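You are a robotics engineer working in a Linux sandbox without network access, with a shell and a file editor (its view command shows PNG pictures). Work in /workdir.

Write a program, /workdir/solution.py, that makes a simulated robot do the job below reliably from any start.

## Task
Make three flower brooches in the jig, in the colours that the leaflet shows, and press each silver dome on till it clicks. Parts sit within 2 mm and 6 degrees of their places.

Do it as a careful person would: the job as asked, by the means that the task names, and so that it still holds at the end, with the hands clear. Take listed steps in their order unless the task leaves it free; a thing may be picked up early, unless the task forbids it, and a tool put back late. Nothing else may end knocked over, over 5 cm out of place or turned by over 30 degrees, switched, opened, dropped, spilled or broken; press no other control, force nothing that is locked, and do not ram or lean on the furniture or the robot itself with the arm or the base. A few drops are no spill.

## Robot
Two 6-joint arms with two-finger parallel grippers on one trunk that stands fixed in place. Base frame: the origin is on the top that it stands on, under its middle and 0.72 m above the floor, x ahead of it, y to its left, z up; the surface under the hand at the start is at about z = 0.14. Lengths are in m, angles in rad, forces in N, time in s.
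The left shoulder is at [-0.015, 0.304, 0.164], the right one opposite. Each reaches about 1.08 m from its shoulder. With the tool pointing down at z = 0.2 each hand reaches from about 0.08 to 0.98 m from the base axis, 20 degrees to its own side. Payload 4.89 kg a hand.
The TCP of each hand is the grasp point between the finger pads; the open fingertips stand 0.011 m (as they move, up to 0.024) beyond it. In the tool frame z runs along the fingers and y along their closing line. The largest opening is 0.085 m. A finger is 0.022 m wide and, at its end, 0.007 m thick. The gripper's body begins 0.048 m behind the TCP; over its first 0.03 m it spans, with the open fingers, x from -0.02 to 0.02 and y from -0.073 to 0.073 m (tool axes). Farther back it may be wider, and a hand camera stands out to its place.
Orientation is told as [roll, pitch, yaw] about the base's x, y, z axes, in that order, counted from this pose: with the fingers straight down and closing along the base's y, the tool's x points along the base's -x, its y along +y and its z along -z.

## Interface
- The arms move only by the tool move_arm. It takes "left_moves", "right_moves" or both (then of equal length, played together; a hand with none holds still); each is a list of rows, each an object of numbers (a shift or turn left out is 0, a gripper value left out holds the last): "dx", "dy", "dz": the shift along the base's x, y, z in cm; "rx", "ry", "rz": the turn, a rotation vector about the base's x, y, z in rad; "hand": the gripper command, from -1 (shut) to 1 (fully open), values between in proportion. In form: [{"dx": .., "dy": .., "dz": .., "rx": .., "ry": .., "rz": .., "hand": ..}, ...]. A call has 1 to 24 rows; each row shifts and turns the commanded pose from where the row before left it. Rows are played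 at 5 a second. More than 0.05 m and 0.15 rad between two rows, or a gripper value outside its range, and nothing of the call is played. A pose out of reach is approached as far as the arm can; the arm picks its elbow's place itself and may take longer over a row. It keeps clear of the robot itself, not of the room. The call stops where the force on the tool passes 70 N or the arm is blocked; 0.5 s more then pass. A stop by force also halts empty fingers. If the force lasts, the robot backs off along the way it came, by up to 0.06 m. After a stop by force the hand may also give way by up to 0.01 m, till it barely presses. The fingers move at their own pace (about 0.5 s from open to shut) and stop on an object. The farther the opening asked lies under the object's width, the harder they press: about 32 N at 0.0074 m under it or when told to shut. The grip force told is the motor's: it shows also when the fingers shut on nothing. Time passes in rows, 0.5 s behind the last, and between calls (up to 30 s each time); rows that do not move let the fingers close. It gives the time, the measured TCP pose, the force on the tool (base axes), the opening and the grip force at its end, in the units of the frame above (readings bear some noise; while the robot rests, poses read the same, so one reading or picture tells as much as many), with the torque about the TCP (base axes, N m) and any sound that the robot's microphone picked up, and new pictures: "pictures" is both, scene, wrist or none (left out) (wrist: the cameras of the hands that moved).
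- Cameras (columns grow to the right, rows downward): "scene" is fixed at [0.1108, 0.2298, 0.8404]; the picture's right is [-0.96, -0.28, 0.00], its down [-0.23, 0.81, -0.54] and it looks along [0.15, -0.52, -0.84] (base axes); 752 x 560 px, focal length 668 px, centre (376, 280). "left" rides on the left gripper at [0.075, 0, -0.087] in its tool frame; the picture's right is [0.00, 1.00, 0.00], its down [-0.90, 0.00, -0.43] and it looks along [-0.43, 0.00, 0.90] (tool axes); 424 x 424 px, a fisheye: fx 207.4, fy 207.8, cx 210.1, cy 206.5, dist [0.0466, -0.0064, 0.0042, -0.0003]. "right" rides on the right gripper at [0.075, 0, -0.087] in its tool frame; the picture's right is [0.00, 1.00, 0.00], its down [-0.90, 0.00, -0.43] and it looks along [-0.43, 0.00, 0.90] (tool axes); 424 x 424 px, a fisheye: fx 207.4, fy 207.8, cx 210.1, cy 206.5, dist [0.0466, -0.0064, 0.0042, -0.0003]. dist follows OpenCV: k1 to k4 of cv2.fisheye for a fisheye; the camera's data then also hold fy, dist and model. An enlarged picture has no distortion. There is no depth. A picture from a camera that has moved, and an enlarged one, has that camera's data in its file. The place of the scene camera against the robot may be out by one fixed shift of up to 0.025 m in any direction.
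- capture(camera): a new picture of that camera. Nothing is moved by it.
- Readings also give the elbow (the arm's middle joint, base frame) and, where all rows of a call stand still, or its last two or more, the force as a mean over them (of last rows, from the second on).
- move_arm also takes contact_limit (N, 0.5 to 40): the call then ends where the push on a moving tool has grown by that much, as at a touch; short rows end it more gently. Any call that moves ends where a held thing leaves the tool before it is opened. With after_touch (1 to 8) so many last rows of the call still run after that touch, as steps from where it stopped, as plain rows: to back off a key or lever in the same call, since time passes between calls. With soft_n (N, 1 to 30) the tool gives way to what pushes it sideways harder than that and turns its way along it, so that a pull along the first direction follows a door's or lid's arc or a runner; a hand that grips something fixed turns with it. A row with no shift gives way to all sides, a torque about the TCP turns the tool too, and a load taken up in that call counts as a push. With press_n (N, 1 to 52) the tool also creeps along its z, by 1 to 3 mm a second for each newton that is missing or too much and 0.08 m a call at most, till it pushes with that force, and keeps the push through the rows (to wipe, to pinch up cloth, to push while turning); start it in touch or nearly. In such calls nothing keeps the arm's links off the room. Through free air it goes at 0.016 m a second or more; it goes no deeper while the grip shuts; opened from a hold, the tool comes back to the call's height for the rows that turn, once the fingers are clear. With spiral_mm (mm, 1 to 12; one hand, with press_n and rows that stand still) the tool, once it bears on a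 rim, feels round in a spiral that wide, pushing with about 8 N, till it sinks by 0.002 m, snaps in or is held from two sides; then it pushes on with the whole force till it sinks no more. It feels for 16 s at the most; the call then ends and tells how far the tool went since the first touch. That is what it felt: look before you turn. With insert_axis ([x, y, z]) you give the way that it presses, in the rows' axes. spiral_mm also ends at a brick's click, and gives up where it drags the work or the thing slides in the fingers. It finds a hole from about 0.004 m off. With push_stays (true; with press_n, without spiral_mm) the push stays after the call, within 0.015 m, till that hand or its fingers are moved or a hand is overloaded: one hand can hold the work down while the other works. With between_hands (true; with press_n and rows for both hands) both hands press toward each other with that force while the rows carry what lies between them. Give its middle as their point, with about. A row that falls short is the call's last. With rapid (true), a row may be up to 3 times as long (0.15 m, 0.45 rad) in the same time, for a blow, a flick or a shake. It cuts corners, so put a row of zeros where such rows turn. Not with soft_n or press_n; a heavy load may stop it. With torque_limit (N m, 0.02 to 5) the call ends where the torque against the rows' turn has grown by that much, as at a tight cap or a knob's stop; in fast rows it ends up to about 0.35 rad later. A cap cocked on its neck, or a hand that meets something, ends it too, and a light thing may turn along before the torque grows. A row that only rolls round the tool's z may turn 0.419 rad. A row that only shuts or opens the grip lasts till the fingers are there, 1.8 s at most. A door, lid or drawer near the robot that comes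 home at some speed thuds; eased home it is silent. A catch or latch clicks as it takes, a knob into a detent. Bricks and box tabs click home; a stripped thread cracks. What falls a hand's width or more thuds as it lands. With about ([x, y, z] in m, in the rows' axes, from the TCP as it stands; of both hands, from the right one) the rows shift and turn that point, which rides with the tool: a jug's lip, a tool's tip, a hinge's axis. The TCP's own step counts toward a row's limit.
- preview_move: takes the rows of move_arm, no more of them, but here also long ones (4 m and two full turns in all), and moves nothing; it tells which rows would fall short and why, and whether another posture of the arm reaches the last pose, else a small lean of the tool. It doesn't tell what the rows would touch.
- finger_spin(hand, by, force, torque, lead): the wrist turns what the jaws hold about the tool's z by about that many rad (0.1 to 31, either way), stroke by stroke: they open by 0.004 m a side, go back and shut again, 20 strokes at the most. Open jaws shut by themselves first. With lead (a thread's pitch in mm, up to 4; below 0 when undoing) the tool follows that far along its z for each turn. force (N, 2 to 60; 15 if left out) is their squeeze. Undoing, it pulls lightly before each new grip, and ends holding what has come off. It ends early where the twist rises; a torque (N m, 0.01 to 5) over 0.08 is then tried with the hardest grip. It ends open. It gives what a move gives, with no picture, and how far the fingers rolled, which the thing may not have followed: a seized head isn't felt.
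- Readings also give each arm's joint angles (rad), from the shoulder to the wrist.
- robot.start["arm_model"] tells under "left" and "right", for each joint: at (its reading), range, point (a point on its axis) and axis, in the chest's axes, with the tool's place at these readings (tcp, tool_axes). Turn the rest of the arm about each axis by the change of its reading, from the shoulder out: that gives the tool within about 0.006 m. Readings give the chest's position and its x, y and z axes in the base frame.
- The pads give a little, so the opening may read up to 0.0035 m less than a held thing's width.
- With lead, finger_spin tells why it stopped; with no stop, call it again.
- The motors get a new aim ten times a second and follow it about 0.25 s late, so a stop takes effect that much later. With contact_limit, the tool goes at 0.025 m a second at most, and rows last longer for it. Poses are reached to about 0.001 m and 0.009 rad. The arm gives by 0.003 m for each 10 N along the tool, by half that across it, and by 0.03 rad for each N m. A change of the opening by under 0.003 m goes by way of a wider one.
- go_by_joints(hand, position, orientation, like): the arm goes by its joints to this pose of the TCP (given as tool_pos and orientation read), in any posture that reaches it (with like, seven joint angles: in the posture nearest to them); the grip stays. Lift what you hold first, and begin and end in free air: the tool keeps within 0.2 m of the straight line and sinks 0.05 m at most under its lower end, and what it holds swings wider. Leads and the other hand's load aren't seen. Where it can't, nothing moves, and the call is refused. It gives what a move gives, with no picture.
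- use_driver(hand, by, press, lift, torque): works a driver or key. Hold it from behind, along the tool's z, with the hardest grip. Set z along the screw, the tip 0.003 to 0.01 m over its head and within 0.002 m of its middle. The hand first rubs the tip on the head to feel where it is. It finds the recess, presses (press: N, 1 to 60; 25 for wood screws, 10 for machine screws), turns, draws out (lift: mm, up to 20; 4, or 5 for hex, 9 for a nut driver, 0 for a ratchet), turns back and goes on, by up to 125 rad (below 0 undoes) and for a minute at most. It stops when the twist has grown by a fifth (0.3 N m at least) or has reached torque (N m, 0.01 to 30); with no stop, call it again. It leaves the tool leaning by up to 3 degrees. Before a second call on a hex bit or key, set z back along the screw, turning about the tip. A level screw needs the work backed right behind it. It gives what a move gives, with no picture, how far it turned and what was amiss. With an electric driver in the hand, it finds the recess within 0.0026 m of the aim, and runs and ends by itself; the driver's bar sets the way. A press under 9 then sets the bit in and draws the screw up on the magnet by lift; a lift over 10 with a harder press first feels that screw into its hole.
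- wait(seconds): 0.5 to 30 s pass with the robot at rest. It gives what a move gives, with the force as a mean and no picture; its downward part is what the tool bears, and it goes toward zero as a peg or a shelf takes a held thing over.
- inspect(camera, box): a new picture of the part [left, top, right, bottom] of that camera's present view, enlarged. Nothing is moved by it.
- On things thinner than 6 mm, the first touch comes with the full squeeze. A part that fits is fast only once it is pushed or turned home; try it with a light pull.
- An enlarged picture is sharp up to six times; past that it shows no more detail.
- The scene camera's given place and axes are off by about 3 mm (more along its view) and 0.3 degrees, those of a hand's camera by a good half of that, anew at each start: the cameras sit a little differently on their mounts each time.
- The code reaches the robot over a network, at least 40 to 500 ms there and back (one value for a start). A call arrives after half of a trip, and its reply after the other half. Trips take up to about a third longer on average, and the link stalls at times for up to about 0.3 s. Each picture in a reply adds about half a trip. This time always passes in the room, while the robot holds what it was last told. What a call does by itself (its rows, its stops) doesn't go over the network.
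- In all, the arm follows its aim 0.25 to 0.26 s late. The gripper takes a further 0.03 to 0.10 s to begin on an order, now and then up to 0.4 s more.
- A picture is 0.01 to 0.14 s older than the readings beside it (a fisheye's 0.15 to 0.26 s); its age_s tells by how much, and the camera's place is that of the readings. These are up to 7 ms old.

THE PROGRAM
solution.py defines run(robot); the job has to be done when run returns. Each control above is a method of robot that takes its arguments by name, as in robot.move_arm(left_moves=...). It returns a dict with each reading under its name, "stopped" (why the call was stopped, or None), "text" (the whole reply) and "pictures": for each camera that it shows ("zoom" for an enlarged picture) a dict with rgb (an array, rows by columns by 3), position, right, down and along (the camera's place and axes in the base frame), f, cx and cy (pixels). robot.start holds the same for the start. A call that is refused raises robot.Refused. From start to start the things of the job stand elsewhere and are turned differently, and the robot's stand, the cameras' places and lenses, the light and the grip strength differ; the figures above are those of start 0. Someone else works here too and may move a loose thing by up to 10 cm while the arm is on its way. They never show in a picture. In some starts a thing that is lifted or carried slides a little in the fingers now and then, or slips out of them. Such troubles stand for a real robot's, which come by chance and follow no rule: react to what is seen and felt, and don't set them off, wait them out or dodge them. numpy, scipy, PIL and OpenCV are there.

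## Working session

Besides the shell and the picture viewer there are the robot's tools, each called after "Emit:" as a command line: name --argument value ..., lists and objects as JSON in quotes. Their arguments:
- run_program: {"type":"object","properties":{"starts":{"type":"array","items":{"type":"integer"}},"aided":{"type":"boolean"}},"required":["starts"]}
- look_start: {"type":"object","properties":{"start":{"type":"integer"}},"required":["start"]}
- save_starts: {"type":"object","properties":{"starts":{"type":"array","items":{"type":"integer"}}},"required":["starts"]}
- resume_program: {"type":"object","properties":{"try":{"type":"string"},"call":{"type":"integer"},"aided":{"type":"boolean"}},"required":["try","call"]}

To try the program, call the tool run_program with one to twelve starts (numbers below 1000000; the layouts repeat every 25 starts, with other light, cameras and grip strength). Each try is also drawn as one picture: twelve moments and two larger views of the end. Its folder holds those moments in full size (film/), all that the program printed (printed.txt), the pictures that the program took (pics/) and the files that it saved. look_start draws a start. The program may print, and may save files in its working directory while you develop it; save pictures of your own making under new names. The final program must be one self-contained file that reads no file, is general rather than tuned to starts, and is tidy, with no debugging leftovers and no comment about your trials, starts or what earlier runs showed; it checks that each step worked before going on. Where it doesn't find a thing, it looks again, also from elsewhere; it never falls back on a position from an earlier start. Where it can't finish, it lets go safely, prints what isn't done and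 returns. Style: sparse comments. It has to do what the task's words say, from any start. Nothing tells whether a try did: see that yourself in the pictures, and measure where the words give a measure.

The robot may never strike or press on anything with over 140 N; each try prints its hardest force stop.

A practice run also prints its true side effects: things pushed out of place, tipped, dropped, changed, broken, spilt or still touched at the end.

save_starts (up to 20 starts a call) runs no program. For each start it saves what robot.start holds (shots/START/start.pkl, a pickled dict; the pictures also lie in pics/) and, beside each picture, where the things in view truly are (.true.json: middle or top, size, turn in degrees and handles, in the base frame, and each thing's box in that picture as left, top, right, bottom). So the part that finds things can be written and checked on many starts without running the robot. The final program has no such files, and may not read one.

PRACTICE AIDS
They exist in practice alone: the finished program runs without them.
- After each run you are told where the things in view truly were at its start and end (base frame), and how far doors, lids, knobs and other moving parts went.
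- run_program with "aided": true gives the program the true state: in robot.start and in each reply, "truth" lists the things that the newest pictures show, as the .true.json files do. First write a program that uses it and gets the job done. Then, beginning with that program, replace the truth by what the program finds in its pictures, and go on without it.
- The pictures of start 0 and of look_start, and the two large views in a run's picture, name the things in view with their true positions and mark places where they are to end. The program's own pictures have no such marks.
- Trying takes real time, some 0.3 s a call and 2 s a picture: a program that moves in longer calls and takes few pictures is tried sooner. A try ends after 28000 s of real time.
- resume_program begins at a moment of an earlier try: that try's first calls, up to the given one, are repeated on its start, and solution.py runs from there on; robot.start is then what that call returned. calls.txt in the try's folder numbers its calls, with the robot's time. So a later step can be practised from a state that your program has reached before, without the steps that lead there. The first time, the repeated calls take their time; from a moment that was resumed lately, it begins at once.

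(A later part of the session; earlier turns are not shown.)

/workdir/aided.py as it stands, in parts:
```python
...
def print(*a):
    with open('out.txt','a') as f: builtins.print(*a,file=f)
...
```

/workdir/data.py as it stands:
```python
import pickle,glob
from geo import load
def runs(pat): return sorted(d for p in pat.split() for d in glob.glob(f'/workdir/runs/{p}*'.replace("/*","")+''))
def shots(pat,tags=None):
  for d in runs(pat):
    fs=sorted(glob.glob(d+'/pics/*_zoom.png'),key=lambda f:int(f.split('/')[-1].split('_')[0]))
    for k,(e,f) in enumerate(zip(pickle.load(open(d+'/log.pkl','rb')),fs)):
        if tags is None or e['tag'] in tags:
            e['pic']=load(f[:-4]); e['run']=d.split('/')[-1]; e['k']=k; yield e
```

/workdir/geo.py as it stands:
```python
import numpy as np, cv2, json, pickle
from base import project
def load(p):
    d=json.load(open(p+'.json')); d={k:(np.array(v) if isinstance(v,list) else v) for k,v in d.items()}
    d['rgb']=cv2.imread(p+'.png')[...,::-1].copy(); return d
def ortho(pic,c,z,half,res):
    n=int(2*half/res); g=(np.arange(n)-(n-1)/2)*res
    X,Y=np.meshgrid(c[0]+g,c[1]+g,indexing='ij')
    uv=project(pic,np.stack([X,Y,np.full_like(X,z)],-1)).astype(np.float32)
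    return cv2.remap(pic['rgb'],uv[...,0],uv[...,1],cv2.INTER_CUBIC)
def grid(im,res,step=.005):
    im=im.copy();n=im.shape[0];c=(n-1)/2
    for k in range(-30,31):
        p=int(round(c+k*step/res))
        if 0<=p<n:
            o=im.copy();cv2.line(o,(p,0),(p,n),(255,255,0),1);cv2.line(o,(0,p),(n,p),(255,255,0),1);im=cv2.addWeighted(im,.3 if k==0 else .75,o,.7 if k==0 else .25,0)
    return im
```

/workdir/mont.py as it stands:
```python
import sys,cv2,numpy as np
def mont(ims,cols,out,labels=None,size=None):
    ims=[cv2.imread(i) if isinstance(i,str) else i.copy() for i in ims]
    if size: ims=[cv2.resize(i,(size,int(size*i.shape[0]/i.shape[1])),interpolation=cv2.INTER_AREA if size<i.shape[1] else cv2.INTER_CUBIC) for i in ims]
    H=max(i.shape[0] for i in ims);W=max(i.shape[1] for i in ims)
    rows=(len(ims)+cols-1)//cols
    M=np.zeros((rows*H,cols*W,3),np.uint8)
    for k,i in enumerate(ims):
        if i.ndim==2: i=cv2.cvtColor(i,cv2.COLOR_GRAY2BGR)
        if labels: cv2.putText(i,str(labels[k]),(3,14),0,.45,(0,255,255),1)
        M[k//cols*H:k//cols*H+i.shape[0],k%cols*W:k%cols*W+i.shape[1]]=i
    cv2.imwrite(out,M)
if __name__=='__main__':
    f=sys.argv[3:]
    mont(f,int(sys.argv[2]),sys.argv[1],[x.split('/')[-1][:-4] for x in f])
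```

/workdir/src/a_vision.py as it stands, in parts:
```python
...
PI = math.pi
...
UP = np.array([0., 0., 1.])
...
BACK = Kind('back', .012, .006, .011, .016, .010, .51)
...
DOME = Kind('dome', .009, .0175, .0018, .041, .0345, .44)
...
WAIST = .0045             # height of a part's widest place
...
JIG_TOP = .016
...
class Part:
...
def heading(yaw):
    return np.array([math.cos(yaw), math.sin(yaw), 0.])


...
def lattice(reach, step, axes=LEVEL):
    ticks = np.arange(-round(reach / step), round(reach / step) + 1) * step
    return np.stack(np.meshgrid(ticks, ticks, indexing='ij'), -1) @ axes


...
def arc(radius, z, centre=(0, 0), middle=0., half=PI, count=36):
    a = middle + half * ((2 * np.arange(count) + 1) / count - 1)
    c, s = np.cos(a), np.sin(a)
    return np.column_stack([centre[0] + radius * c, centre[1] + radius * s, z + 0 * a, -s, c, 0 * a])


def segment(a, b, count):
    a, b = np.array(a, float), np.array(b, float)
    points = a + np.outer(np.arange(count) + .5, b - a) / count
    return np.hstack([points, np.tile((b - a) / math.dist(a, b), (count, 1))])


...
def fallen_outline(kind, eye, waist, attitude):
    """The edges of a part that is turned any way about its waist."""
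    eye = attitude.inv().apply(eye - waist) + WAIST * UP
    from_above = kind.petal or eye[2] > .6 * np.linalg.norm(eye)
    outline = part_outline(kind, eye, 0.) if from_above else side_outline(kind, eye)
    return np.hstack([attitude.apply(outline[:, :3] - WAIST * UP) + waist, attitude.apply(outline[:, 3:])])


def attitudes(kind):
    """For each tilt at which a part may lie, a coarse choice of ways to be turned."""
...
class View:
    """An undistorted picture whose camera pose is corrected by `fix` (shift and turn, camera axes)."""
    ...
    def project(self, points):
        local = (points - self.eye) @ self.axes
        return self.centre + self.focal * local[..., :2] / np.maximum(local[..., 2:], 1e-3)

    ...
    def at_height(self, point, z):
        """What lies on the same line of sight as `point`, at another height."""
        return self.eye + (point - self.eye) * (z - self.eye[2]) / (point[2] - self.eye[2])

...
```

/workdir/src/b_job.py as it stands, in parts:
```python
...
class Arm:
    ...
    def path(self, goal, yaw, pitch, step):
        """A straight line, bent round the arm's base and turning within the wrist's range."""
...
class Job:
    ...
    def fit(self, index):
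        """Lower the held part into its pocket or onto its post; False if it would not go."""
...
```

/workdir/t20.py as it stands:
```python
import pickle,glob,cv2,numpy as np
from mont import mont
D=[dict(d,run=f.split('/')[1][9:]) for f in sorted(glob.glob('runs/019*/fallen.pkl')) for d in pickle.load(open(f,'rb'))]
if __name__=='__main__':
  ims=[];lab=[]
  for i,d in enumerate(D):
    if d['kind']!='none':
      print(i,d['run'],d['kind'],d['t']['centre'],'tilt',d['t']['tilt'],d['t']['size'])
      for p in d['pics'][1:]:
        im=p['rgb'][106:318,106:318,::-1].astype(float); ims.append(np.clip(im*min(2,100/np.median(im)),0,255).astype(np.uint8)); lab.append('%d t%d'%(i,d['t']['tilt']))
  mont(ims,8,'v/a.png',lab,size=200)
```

```bash
cd /workdir; cat show.py; cat t21.py | head -50; ls runs/020_start15/pics | head -5; ls runs/019*/
```

```text
import sys, cv2, numpy as np
from data import *
from mont import mont
run=sys.argv[1]; ks=[int(k) for k in sys.argv[2].split(',')]; cols=int(sys.argv[3]) if len(sys.argv)>3 else 3
ims=[];lab=[]
for e in shots(run):
    if e['k'] in ks:
        im=e['pic']['rgb'][...,::-1]; ims.append(np.clip(im*min(2,100/np.median(im)),0,255).astype(np.uint8)); lab.append('%d %s'%(e['k'],e['tag']))
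mont(ims,cols,'v/a.png',lab,size=424)
import sys,time; sys.path.insert(0,'/tmp'); from sol import *
from t20 import D
from multiprocessing import Pool
def one(i):
    d=D[i]; wide,*views=[View(p,d['fix']) for p in d['pics']]; out='%2d %s'%(i,d['kind'])
    for kind in (BACK,DOME):
        guess=wide.at_height(d['truth'],JIG_TOP); ex=''
        if kind.name==d['kind']:
            sh=[fallen_outline(kind,UP,np.zeros(3),a) for r in attitudes(kind) for a in r]
            C=candidates(wide,d['centre'],.16,sh,.25); C=np.array([c for c in C if all(apart(c,wide.at_height(k+WAIST*UP,JIG_TOP))>.008 for k in d['known'])]); dd=apart(C,guess)
            guess=C[dd.argmin()]; ex='rank %d/%d d%.0f'%(dd.argmin(),len(C),1000*dd.min())
        elif d['kind']!='none': continue
        ray=np.array([wide.at_height(guess,z) for z in np.arange(.004,.046,.003)])
        t=time.time(); p=fit_fallen(views,kind,ray); mid=p.position+p.axis*(.0158 if kind is BACK else .0064)
        out+=' | %s s%.2f tilt %3.0f'%(kind.name,p.score,math.degrees(math.acos(min(1,p.axis[2]))))
        if ex: out+=' TRUE %3d err %s '%(d['t']['tilt'],np.round(1000*(mid-d['truth'])).astype(int))+ex
    return out
if __name__=='__main__':
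    cv2.setNumThreads(1)
    for o in sorted(Pool(2).map(one,range(len(D))),key=lambda o:o[3:7]): print(o)
000_left.json
000_left.png
000_right.json
000_right.png
000_scene.json
runs/019_start15/:
calls.txt
fallen.pkl
film
film.png
log.pkl
map.png
moves.txt
out.txt
pics
printed.txt
solution.py

runs/019_start21/:
calls.txt
fallen.pkl
film
film.png
log.pkl
map.png
moves.txt
out.txt
pics
printed.txt
solution.py

runs/019_start23/:
calls.txt
fallen.pkl
film
film.png
log.pkl
map.png
moves.txt
out.txt
pics
printed.txt
solution.py

runs/019_start3/:
calls.txt
fallen.pkl
film
film.png
log.pkl
map.png
moves.txt
out.txt
pics
printed.txt
solution.py
```

```bash
cd /workdir; python show.py 020_start15/ 95,96,97 3; cp v/a.png v/b1.png; python show.py 020_start21/ 243,244,245 3; cp v/a.png v/b2.png;  python show.py 020_start2/ 227,228,229 3; python -c "
import cv2,numpy as np
cv2.imwrite('v/a.png',np.vstack([cv2.imread(f) for f in ('v/b1.png','v/b2.png','v/a.png')]))"
```

```text
(no output)
```

View /workdir/v/a.png

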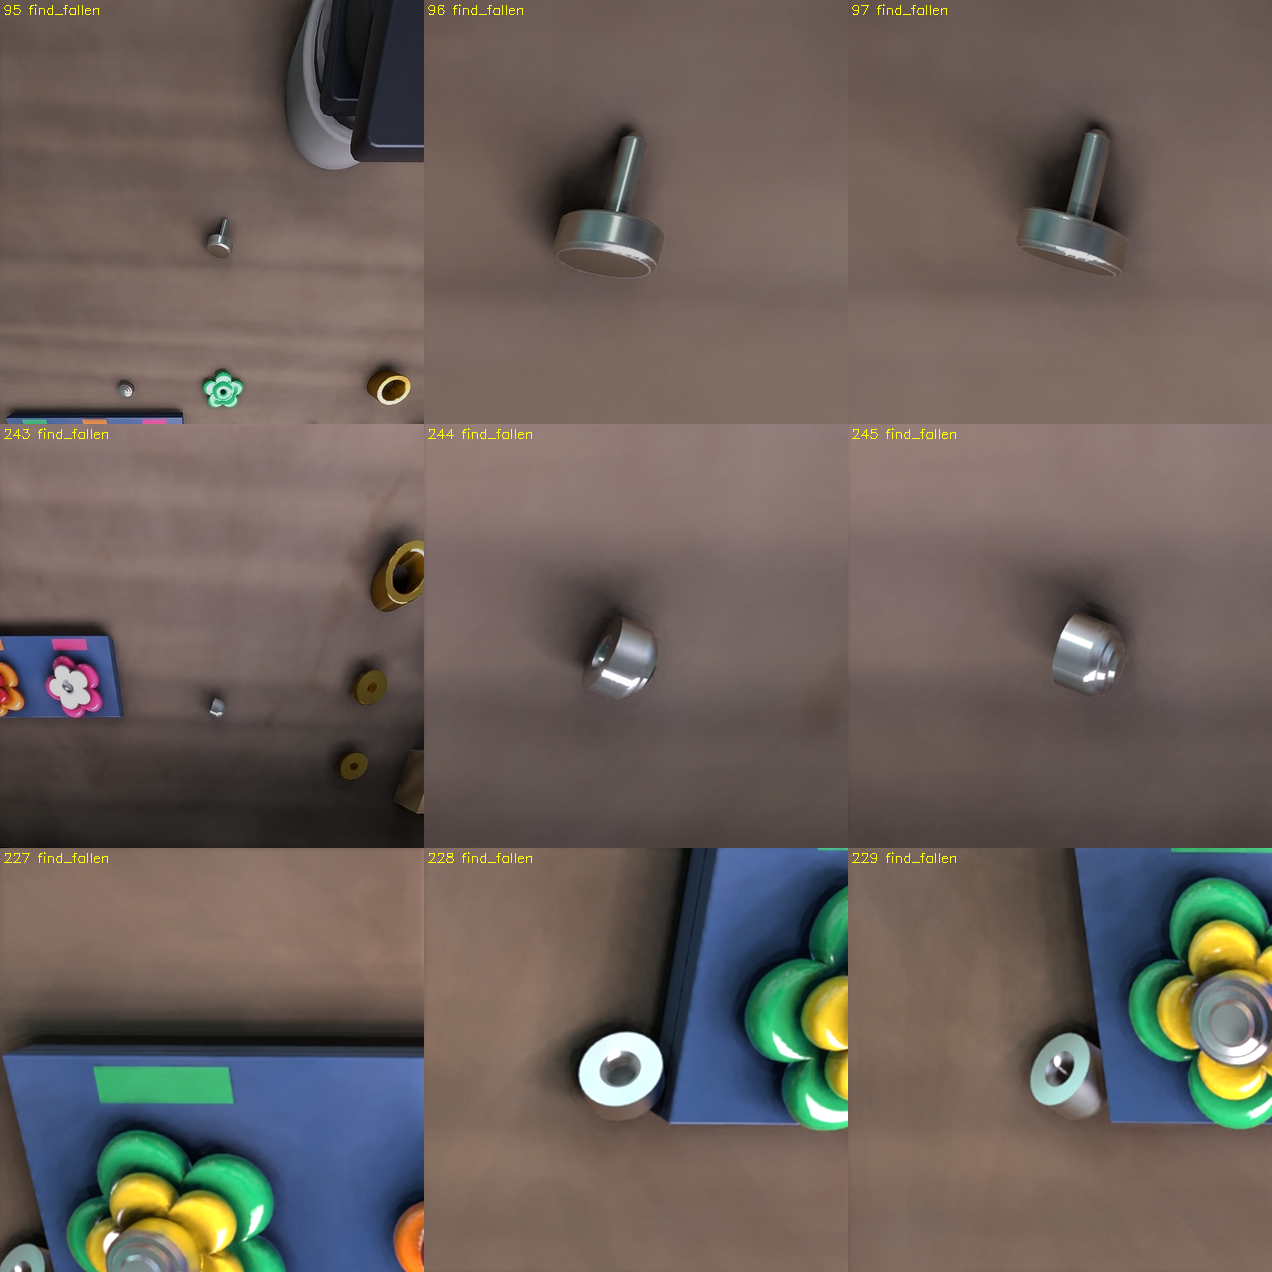

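```bash
cd /workdir; cat data.py; cat t20.py; cat src/a_vision.py src/b_job.py > /tmp/sol.py; time python t21.py
```

```text
import pickle,glob
from geo import load
def runs(pat): return sorted(d for p in pat.split() for d in glob.glob(f'/workdir/runs/{p}*'.replace("/*","")+''))
def shots(pat,tags=None):
  for d in runs(pat):
    fs=sorted(glob.glob(d+'/pics/*_zoom.png'),key=lambda f:int(f.split('/')[-1].split('_')[0]))
    for k,(e,f) in enumerate(zip(pickle.load(open(d+'/log.pkl','rb')),fs)):
        if tags is None or e['tag'] in tags:
            e['pic']=load(f[:-4]); e['run']=d.split('/')[-1]; e['k']=k; yield e
import pickle,glob,cv2,numpy as np
from mont import mont
D=[dict(d,run=f.split('/')[1][9:]) for f in sorted(glob.glob('runs/019*/fallen.pkl')) for d in pickle.load(open(f,'rb'))]
if __name__=='__main__':
  ims=[];lab=[]
  for i,d in enumerate(D):
    if d['kind']!='none':
      print(i,d['run'],d['kind'],d['t']['centre'],'tilt',d['t']['tilt'],d['t']['size'])
      for p in d['pics'][1:]:
        im=p['rgb'][106:318,106:318,::-1].astype(float); ims.append(np.clip(im*min(2,100/np.median(im)),0,255).astype(np.uint8)); lab.append('%d t%d'%(i,d['t']['tilt']))
  mont(ims,8,'v/a.png',lab,size=200)
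 0 back | back s0.70 tilt   0 TRUE   0 err [-1  0 -3] rank 1/14 d1
 4 back | back s0.48 tilt 122 TRUE 128 err [-1 -2 -3] rank 8/21 d9
 5 back | back s0.56 tilt  92 TRUE  90 err [-1 -1 -2] rank 2/24 d13
11 back | back s0.59 tilt  91 TRUE  90 err [ 1 -1 -1] rank 3/21 d11
12 back | back s0.62 tilt 115 TRUE 113 err [ 1  0 -1] rank 0/14 d9
13 back | back s0.65 tilt   1 TRUE   0 err [ 2  0 -2] rank 1/23 d1
20 back | back s0.65 tilt   0 TRUE   0 err [ 0 -1  0] rank 2/18 d5
22 back | back s0.56 tilt  66 TRUE  66 err [ 0 -1  1] rank 16/25 d17
25 back | back s0.67 tilt   0 TRUE   0 err [ 0  0 -3] rank 0/24 d4
30 back | back s0.62 tilt   0 TRUE   0 err [ 1  0 -1] rank 0/32 d2
34 back | back s0.58 tilt   1 TRUE   0 err [ 2  0 -1] rank 0/23 d2
35 back | back s0.62 tilt   0 TRUE   0 err [1 0 0] rank 3/32 d5
 1 dome | dome s0.71 tilt   1 TRUE   0 err [-1 -1 -1] rank 1/12 d1
 2 dome | dome s0.43 tilt  90 TRUE  90 err [-2  3 -2] rank 0/9 d4
 3 dome | dome s0.53 tilt 136 TRUE 135 err [-1 -1 -2] rank 4/13 d4
10 dome | dome s0.55 tilt 137 TRUE 135 err [1 0 0] rank 4/19 d3
14 dome | dome s0.50 tilt 136 TRUE 135 err [1 0 0] rank 0/20 d2
15 dome | dome s0.31 tilt 119 TRUE 135 err [-1  0 -1] rank 3/21 d5
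21 dome | dome s0.34 tilt   1 TRUE  90 err [ 1 -2  5] rank 0/13 d7
23 dome | dome s0.60 tilt   0 TRUE   0 err [ 1 -2 -3] rank 3/20 d4
24 dome | dome s0.66 tilt 175 TRUE 180 err [ 1 -1  0] rank 0/17 d2
31 dome | dome s0.56 tilt 137 TRUE 135 err [2 1 0] rank 0/20 d3
32 dome | dome s0.65 tilt 175 TRUE 180 err [1 0 1] rank 1/16 d1
33 dome | dome s0.49 tilt 139 TRUE 136 err [2 0 0] rank 10/19 d6
 6 none | back s0.32 tilt  28 | dome s0.40 tilt 121
 7 none | back s0.72 tilt   0 | dome s0.30 tilt 122
 8 none | back s0.29 tilt  29 | dome s0.26 tilt  92
 9 none | back s0.37 tilt  26 | dome s0.29 tilt  27
16 none | back s0.30 tilt  30 | dome s0.34 tilt 116
17 none | back s0.31 tilt  29 | dome s0.32 tilt 115
18 none | back s0.26 tilt  91 | dome s0.25 tilt  90
19 none | back s0.26 tilt  93 | dome s0.23 tilt  93
26 none | back s0.27 tilt 114 | dome s0.51 tilt  31
27 none | back s0.41 tilt  11 | dome s0.34 tilt 125
28 none | back s0.42 tilt   6 | dome s0.35 tilt   1
29 none | back s0.41 tilt  78 | dome s0.28 tilt  93
36 none | back s0.30 tilt  29 | dome s0.50 tilt   5
37 none | back s0.35 tilt  27 | dome s0.34 tilt 125
38 none | back s0.36 tilt   9 | dome s0.34 tilt 131
39 none | back s0.37 tilt 121 | dome s0.28 tilt  33
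real	1m30.604s
user	2m43.453s
sys	0m0.284s
```

```bash
cd /workdir; cat > t22.py <<'E'
import sys,time; sys.path.insert(0,'/tmp'); from sol import *
from data import shots
from mont import mont
from t20 import D
S={e['k']:e for e in shots('020_start21/') if e['k'] in (244,245)}
cases=[([View(S[k]['pic'],S[k]['fix']) for k in (244,245)],np.array([.354,-.048,.009]))]
for i in (2,15,21):
    d=D[i]; cases.append(([View(p,d['fix']) for p in d['pics'][1:]],d['truth']))
ims=[];lab=[]
for views,truth in cases:
    def support(waist, attitude, shifts, blur):
        return np.mean([view.support(fallen_outline(DOME, view.eye, waist, attitude), shifts, blur, True) for view in views], 0)
    def cost(x, blur):
        return -support(x[:3] / 1000, Rotation.from_rotvec(x[3:] / 20) * attitude, np.zeros((1, 3)), blur)[0]
    R=[]
    sh=np.stack(np.meshgrid(*[np.arange(-5,6)*.001]*3),-1).reshape(-1,3)
    for tilt in (1.57,2.36):
      for toward in np.radians(np.arange(0,360,20)):
        attitude=Rotation.from_euler('zyz',[-toward,tilt,toward])
        s=support(truth,attitude,sh,.0007); x=np.append(1000*(truth+sh[s.argmax()]),np.zeros(3))
        for blur in (.0007,.0003):
            x=minimize(cost,x,(blur,),'BFGS',options=dict(eps=.05,gtol=1e-3,maxiter=25)).x
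        a=Rotation.from_rotvec(x[3:]/20)*attitude; ax=a.apply(UP)
        R.append((-cost(x,blur),s.max(),x[:3].round(1),round(math.degrees(math.acos(ax[2]))),round(math.degrees(math.atan2(ax[1],ax[0]))),a))
    R.sort(key=lambda r:-r[0]); print(truth)
    for r in R[:6]: print('  %.2f %.2f'%r[:2],*r[2:5])
    for v in views:
        im=np.clip(v.rgb[...,::-1]*min(2,100/np.median(v.rgb)),0,255).astype(np.uint8); c=v.project(truth).astype(int)
        im=cv2.resize(im,None,fx=3,fy=3,interpolation=cv2.INTER_CUBIC)
        for p in v.project(fallen_outline(DOME,v.eye,R[0][2]/1000,R[0][5])[:,:3]): cv2.circle(im,tuple((p*3+1).round().astype(int).tolist()),1,(0,0,255),-1)
        ims.append(im[max(0,3*c[1]-200):3*c[1]+200,max(0,3*c[0]-200):3*c[0]+200]); lab.append('')
mont(ims,4,'v/a.png',lab,size=350)
E
python t22.py
```

```text
[ 0.354 -0.048  0.009]
  0.34 0.35 [351.9 -49.5  10.7] 140 -17
  0.33 0.23 [353.9 -47.9   2.9] 169 -144
  0.32 0.35 [355.1 -48.8   4.1] 136 -40
  0.31 0.33 [356.  -48.8   3.1] 132 173
  0.30 0.31 [355.2 -48.3   4.3] 133 166
  0.30 0.31 [353.1 -47.    5.1] 139 -6
[ 0.343 -0.138  0.009]
  0.45 0.33 [ 341.6 -136.8    6.6] 91 -86
  0.43 0.31 [ 341.6 -136.9    6.7] 90 95
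  0.31 0.26 [ 340.  -135.3   10.5] 150 164
  0.31 0.31 [ 341.3 -138.7    7.1] 130 -164
  0.31 0.30 [ 340.5 -135.6   10. ] 137 164
  0.30 0.26 [ 340.1 -135.1    8.8] 140 29
[ 0.409 -0.121  0.007]
  0.59 0.59 [ 411.8 -118.8    7.1] 137 -115
  0.59 0.50 [ 411.7 -118.8    7.3] 138 -115
  0.59 0.46 [ 411.7 -118.7    7.4] 138 -115
  0.59 0.34 [ 411.8 -118.9    6.9] 136 -115
  0.43 0.36 [ 411.5 -118.5    8.2] 162 -89
  0.42 0.36 [ 411.7 -118.7    7.3] 154 -97
[ 0.331 -0.18   0.019]
  0.40 0.30 [ 330.9 -180.7   19. ] 157 160
  0.39 0.35 [ 334.1 -184.3   14.3] 143 -65
  0.38 0.36 [ 334.7 -184.1   14.9] 143 -46
  0.37 0.36 [ 329.9 -181.5   20.7] 140 180
  0.36 0.37 [ 329.6 -181.4   19.2] 139 56
  0.36 0.38 [ 332.2 -184.5   14.3] 135 -23
```

View /workdir/v/a.png

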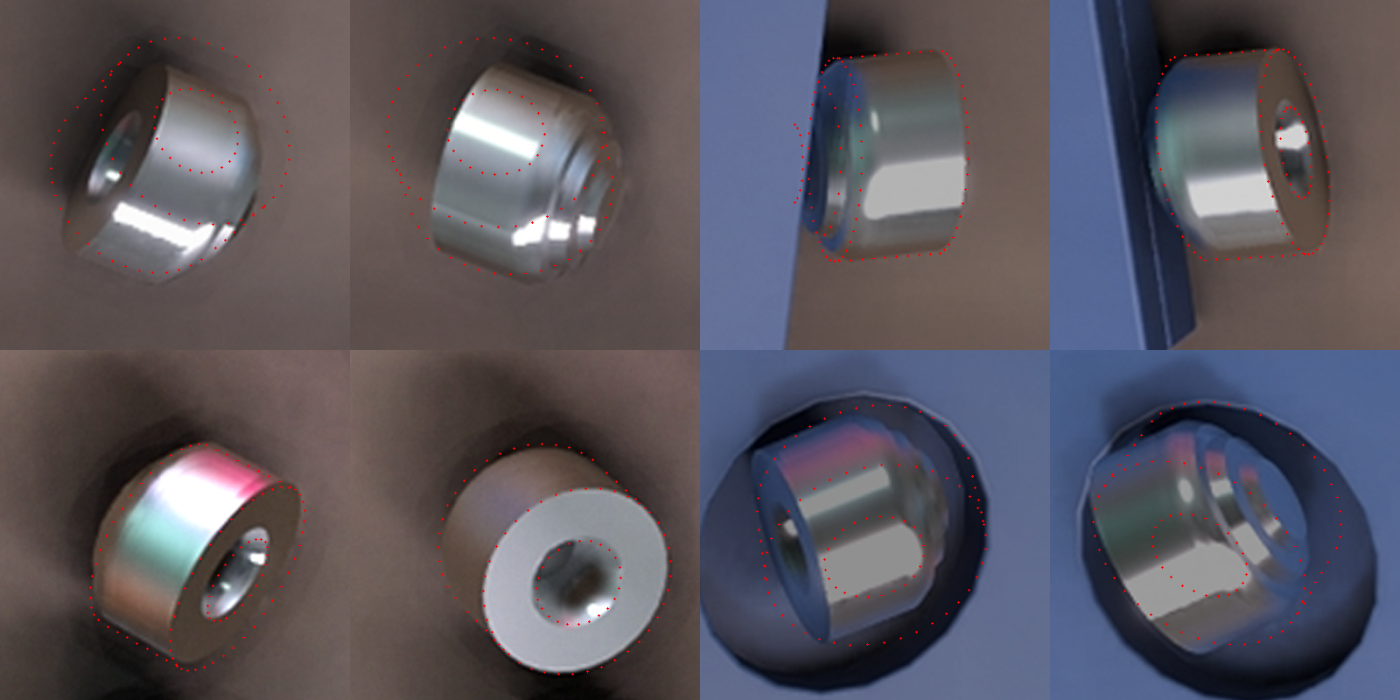

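```bash
cd /workdir; cat > t23.py <<'E'
import sys,time; sys.path.insert(0,'/tmp'); import sol; from sol import *
from data import shots
from mont import mont
from t20 import D
S={e['k']:e for e in shots('020_start21/') if e['k'] in (244,245)}
cases=[([View(S[k]['pic'],S[k]['fix']) for k in (244,245)],np.array([.354,-.048,.009]),70)]
for i,t in ((2,-86),(21,60)):
    d=D[i]; cases.append(([View(p,d['fix']) for p in d['pics'][1:]],d['truth'],t))
def side_outline(kind, eye):
    near, below = math.atan2(eye[1], eye[0]), -eye[2] / np.linalg.norm(eye)
    slant = math.sqrt(1 - below ** 2) + 1e-6
    def flanks(radius, low, high):
        side, count = radius * heading(near + PI / 2), round(slant * (high - low) / .001)
        return [segment(s * side + low * UP, s * side + high * UP, count) for s in (-1, 1) if count > 0]
    pieces=[arc(.009,0,middle=near,half=1.57,count=26)]+flanks(.009,0,.008)*2
    if below>.1: pieces+=[arc(.009,0,middle=near+PI,half=1.57,count=20),arc(.004,0,count=24),arc(.0086,.009,middle=near,half=1.5,count=20)]
    else: pieces+=[arc(r, z, middle=near, half=1.5, count=12) for r, z in ((.0078,.0102),(.0066, .0104),(.0059,.0114), (.0035, .0129))]
    return np.vstack(pieces)
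if len(sys.argv)>1: sol.side_outline=side_outline
ims=[];lab=[]
for views,truth,tw in cases:
    def support(waist, attitude, shifts, blur):
        return np.mean([view.support(fallen_outline(DOME, view.eye, waist, attitude), shifts, blur, True) for view in views], 0)
    def cost(x, blur):
        return -support(x[:3] / 1000, Rotation.from_rotvec(x[3:] / 20) * attitude, np.zeros((1, 3)), blur)[0]
    R=[]
    sh=np.stack(np.meshgrid(*[np.arange(-5,6)*.001]*3),-1).reshape(-1,3)
    for tilt in (1.57,):
      for toward in np.radians(tw+np.arange(-20,21,10)):
        attitude=Rotation.from_euler('zyz',[-toward,tilt,toward])
        s=support(truth,attitude,sh,.0007); x=np.append(1000*(truth+sh[s.argmax()]),np.zeros(3))
        for blur in (.0007,.0003):
            x=minimize(cost,x,(blur,),'BFGS',options=dict(eps=.05,gtol=1e-3,maxiter=25)).x
        a=Rotation.from_rotvec(x[3:]/20)*attitude; ax=a.apply(UP)
        R.append((-cost(x,blur),s.max(),x[:3].round(1),round(math.degrees(math.acos(ax[2]))),round(math.degrees(math.atan2(ax[1],ax[0]))),a))
    R.sort(key=lambda r:-r[0]); print(truth)
    for r in R[:3]: print('  %.2f %.2f'%r[:2],*r[2:5])
    for v in views:
        im=np.clip(v.rgb[...,::-1]*min(2,100/np.median(v.rgb)),0,255).astype(np.uint8); c=v.project(truth).astype(int)
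        im=cv2.resize(im,None,fx=3,fy=3,interpolation=cv2.INTER_CUBIC)
        for p in v.project(fallen_outline(DOME,v.eye,R[0][2]/1000,R[0][5])[:,:3]): cv2.circle(im,tuple((p*3+1).round().astype(int).tolist()),1,(0,0,255),-1)
        ims.append(im[max(0,3*c[1]-170):3*c[1]+170,max(0,3*c[0]-170):3*c[0]+170]); lab.append('')
mont(ims,3,'v/a.png',lab,size=340)
E
python t23.py; python t23.py new
```

```text
[ 0.354 -0.048  0.009]
  0.32 0.24 [354.1 -49.6   7.4] 91 69
  0.20 0.21 [351.7 -49.5   3.7] 91 60
  0.18 0.20 [352.6 -49.4   3.8] 91 51
[ 0.343 -0.138  0.009]
  0.45 0.36 [ 341.6 -136.8    6.5] 90 -85
  0.45 0.25 [ 341.6 -136.8    6.5] 90 -85
  0.44 0.28 [ 341.6 -136.7    6.4] 92 -85
[ 0.331 -0.18   0.019]
  0.26 0.28 [ 330.1 -181.9   24.6] 90 40
  0.24 0.28 [ 329.9 -182.    23.3] 89 49
  0.22 0.25 [ 331.9 -183.    19.2] 87 59
[ 0.354 -0.048  0.009]
  0.39 0.22 [354.1 -49.4   7.3] 89 69
  0.28 0.24 [351.5 -49.1   5.6] 91 68
  0.27 0.23 [351.4 -49.9   4.4] 96 64
[ 0.343 -0.138  0.009]
  0.54 0.38 [ 341.6 -136.9    6.8] 90 -83
  0.53 0.35 [ 341.6 -136.8    6.8] 90 -83
  0.31 0.20 [ 337.7 -137.1    7.3] 95 -77
[ 0.331 -0.18   0.019]
  0.33 0.31 [ 330.2 -181.9   23.9] 94 39
  0.33 0.34 [ 330.4 -181.7   24.2] 91 40
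  0.30 0.28 [ 332.2 -182.5   19.1] 102 59
```

View /workdir/v/a.png

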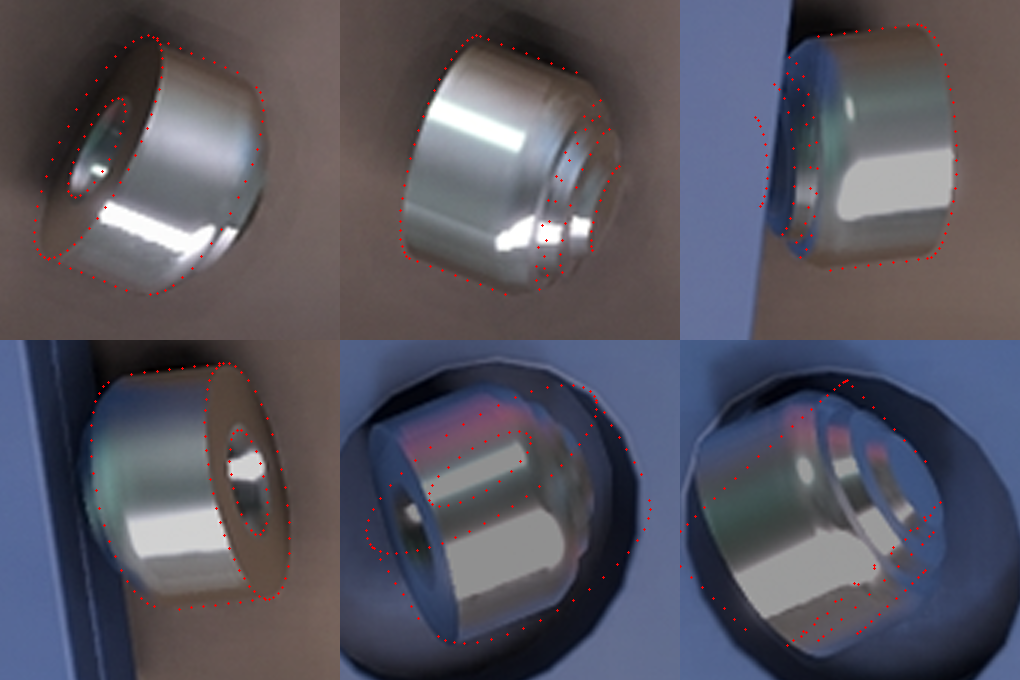

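```bash
cd /workdir; cat > t24.py <<'E'
import sys,time; sys.path.insert(0,'/tmp'); import sol; from sol import *
from data import shots
from t20 import D
from multiprocessing import Pool
opt=sys.argv[1] if len(sys.argv)>1 else ''
S={e['k']:e for e in shots('020_start21/') if e['k'] in (243,244,245)}
D=D+[dict(kind='dome',pics=[S[k]['pic'] for k in (243,244,245)],fix=S[244]['fix'],truth=np.array([.354,-.048,.009]),t=dict(tilt=90))]
S={e['k']:e for e in shots('020_start15/') if e['k'] in (95,96,97)}
D=D+[dict(kind='back',pics=[S[k]['pic'] for k in (95,96,97)],fix=S[96]['fix'],truth=np.array([.101,-.098,.011]),t=dict(tilt=113))]
def side_outline(kind, eye):
    near, below = math.atan2(eye[1], eye[0]), -eye[2] / np.linalg.norm(eye)
    slant = math.sqrt(1 - below ** 2) + 1e-6
    def flanks(radius, low, high, angles=(-1.57,1.57)):
        count = round(slant * (high - low) / .001)
        return [segment(radius*heading(near+a) + low * UP, radius*heading(near+a) + high * UP, count) for a in angles if count > 0]
    if kind is BACK:
        radius, low, high = (.0119, .0004, .0084)
        front, rear = (low, high) if below > 0 else (high, low)
        pieces = [arc(radius, front, count=40), arc(radius, rear, middle=near, half=1.5, count=20)]
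        pieces += flanks(radius, low, high,(-1.57,-.6,0,.6,1.57) if 's' in opt else (-1.57,1.57))
        pieces += flanks(.003, high + radius * max(0, below) / slant, .03)
        return np.vstack(pieces)
    pieces=[arc(.009,0,middle=near,half=1.57,count=26)]+flanks(.009,0,.008,(-1.57,-.6,0,.6,1.57) if 's' in opt else (-1.57,1.57)*2)
    if below>.1: pieces+=[arc(.009,0,middle=near+PI,half=1.57,count=20),arc(.004,0,count=24),arc(.0086,.009,middle=near,half=1.5,count=20)]
    else: pieces+=[arc(r, z, middle=near, half=1.5, count=12) for r, z in ((.0078,.0102),(.0066, .0104),(.0059,.0114), (.0035, .0129))]
    return np.vstack(pieces)
if 'n' in opt: sol.side_outline=side_outline
def fit2(views, kind, ray):
    def support(waist, attitude, shifts, blur):
        return np.mean([view.support(fallen_outline(kind, view.eye, waist, attitude), shifts, blur, True)
                        for view in views], 0)
    def cost(x, blur):
        return -support(x[:3] / 1000, Rotation.from_rotvec(x[3:] / 20) * attitude, np.zeros((1, 3)), blur)[0]
    middle, fits = ray.mean(0), []
    shifts = (ray[:, None, None] - middle + lattice(.005, .001)).reshape(-1, 3)
    B=.0004 if 'b' in opt else .0007
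    for choices in attitudes(kind):
      scores = np.array([support(middle, choice, shifts, B) for choice in choices])
      for i in np.argsort(-scores.max(1))[:3]:
        j=scores[i].argmax()
        attitude, x = choices[i], np.append(1000 * (middle + shifts[j]), np.zeros(3))
        for blur in (B, .0003):
            x = minimize(cost, x, (blur,), 'BFGS', options=dict(eps=.05, gtol=1e-3, maxiter=25)).x
        first, _, axis = (Rotation.from_rotvec(x[3:] / 20) * attitude).as_matrix().T
        doubt = {DOME: .1, BACK: 1.}.get(kind, 0.) if axis[2] < -.7 else 0.
        score = -cost(x, blur) - doubt
        fits.append(Part(kind, x[:3] / 1000 - WAIST * axis, math.atan2(first[1], first[0]), score, axis=axis))
    return max(fits, key=lambda fit: fit.score)
def one(i):
    d=D[i]; wide,*views=[View(p,d['fix']) for p in d['pics']]
    kind=BACK if d['kind']=='back' else DOME
    guess=wide.at_height(d['truth'],JIG_TOP)+[.002,-.002,0]
    ray=np.array([wide.at_height(guess,z) for z in np.arange(.004,.046,.002 if 'f' in opt else .003)])
    t=time.time(); p=(fit2 if 'f' in opt else fit_fallen)(views,kind,ray); mid=p.position+p.axis*(.0158 if kind is BACK else .0064)
    tilt=math.degrees(math.acos(min(1,p.axis[2])))
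    if d['kind']=='none': return 'none %.2f'%p.score
    return '%s%3d %.2f%s'%(d['kind'][0],d['t']['tilt'],p.score,'' if abs(tilt-d['t']['tilt'])<12 else '(X%d)'%tilt)
if __name__=='__main__':
    cv2.setNumThreads(1); t=time.time()
    I=[i for i,d in enumerate(D) if d['kind']=='dome' or d['kind']=='back' and d['t']['tilt']>5 or i in (6,26,36,16,28)]
    print(opt,' | '.join(sorted(Pool(2).map(one,I))),'time %.1f'%((time.time()-t)*2/len(I)))
E
for o in o n ns nf nsf nsfb nfb; do python t24.py $o; done
```

```text
o b 66 0.56 | b 90 0.20 | b 90 0.28(X68) | b113 0.29 | b113 0.42 | b128 0.32(X27) | d  0 0.60 | d  0 0.71 | d 90 0.33(X26) | d 90 0.34(X1) | d 90 0.42 | d135 0.49 | d135 0.50 | d135 0.52 | d135 0.55 | d135 0.56 | d136 0.50 | d180 0.65 | d180 0.67 | none 0.28 | none 0.39 | none 0.43 | none 0.50 | none 0.50 time 4.0
n b 66 0.31 | b 90 0.20 | b 90 0.28(X68) | b113 0.29 | b113 0.42 | b128 0.32(X27) | d  0 0.60 | d  0 0.71 | d 90 0.33 | d 90 0.36(X116) | d 90 0.53 | d135 0.55 | d135 0.55 | d135 0.58 | d135 0.59 | d135 0.59 | d136 0.53 | d180 0.69 | d180 0.70 | none 0.28 | none 0.41 | none 0.43 | none 0.50 | none 0.50 time 4.7
ns b 66 0.52 | b 90 0.17(X118) | b 90 0.21(X31) | b113 0.27 | b113 0.36 | b128 0.32(X27) | d  0 0.60 | d  0 0.71 | d 90 0.33(X26) | d 90 0.38 | d 90 0.50 | d135 0.47 | d135 0.49 | d135 0.50 | d135 0.52 | d135 0.53 | d136 0.44 | d180 0.60 | d180 0.60 | none 0.28 | none 0.36 | none 0.43 | none 0.50 | none 0.50 time 4.8
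nf b 66 0.35 | b 90 0.23(X116) | b 90 0.26(X67) | b113 0.30 | b113 0.54 | b128 0.37 | d  0 0.60 | d  0 0.72 | d 90 0.34 | d 90 0.40 | d 90 0.53 | d135 0.55 | d135 0.55 | d135 0.58 | d135 0.59 | d135 0.69 | d136 0.54 | d180 0.69 | d180 0.70 | none 0.37 | none 0.41 | none 0.44 | none 0.49 | none 0.51 time 11.8
nsf b 66 0.32 | b 90 0.20(X114) | b 90 0.22(X67) | b113 0.31 | b113 0.40 | b128 0.32(X27) | d  0 0.60 | d  0 0.72 | d 90 0.33(X26) | d 90 0.42 | d 90 0.50 | d135 0.48 | d135 0.49 | d135 0.50 | d135 0.52 | d135 0.53 | d136 0.44 | d180 0.60 | d180 0.60 | none 0.37 | none 0.43 | none 0.44 | none 0.49 | none 0.51 time 14.1
Still running in the background as job /tmp/bash_jobs.1000/abb0ff21fb27 (pid 1756).
```

```bash
sleep 240; cat /tmp/bash_jobs.1000/abb0ff21fb27/stdout | tail -2
```

```text
nsfb b 66 0.26(X30) | b 90 0.19(X117) | b 90 0.22(X67) | b113 0.27 | b113 0.45 | b128 0.32(X28) | d  0 0.53 | d  0 0.72 | d 90 0.36 | d 90 0.43 | d 90 0.50 | d135 0.48 | d135 0.49 | d135 0.50 | d135 0.51 | d135 0.53 | d136 0.44 | d180 0.60 | d180 0.60 | none 0.29 | none 0.36 | none 0.43 | none 0.45 | none 0.49 time 11.3
nfb b 66 0.26(X30) | b 90 0.23(X114) | b 90 0.26(X66) | b113 0.29 | b113 0.54 | b128 0.32(X28) | d  0 0.53 | d  0 0.72 | d 90 0.34 | d 90 0.43 | d 90 0.53 | d135 0.55 | d135 0.55 | d135 0.58 | d135 0.59 | d135 0.69 | d136 0.53 | d180 0.69 | d180 0.69 | none 0.34 | none 0.37 | none 0.45 | none 0.45 | none 0.49 time 7.5
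```

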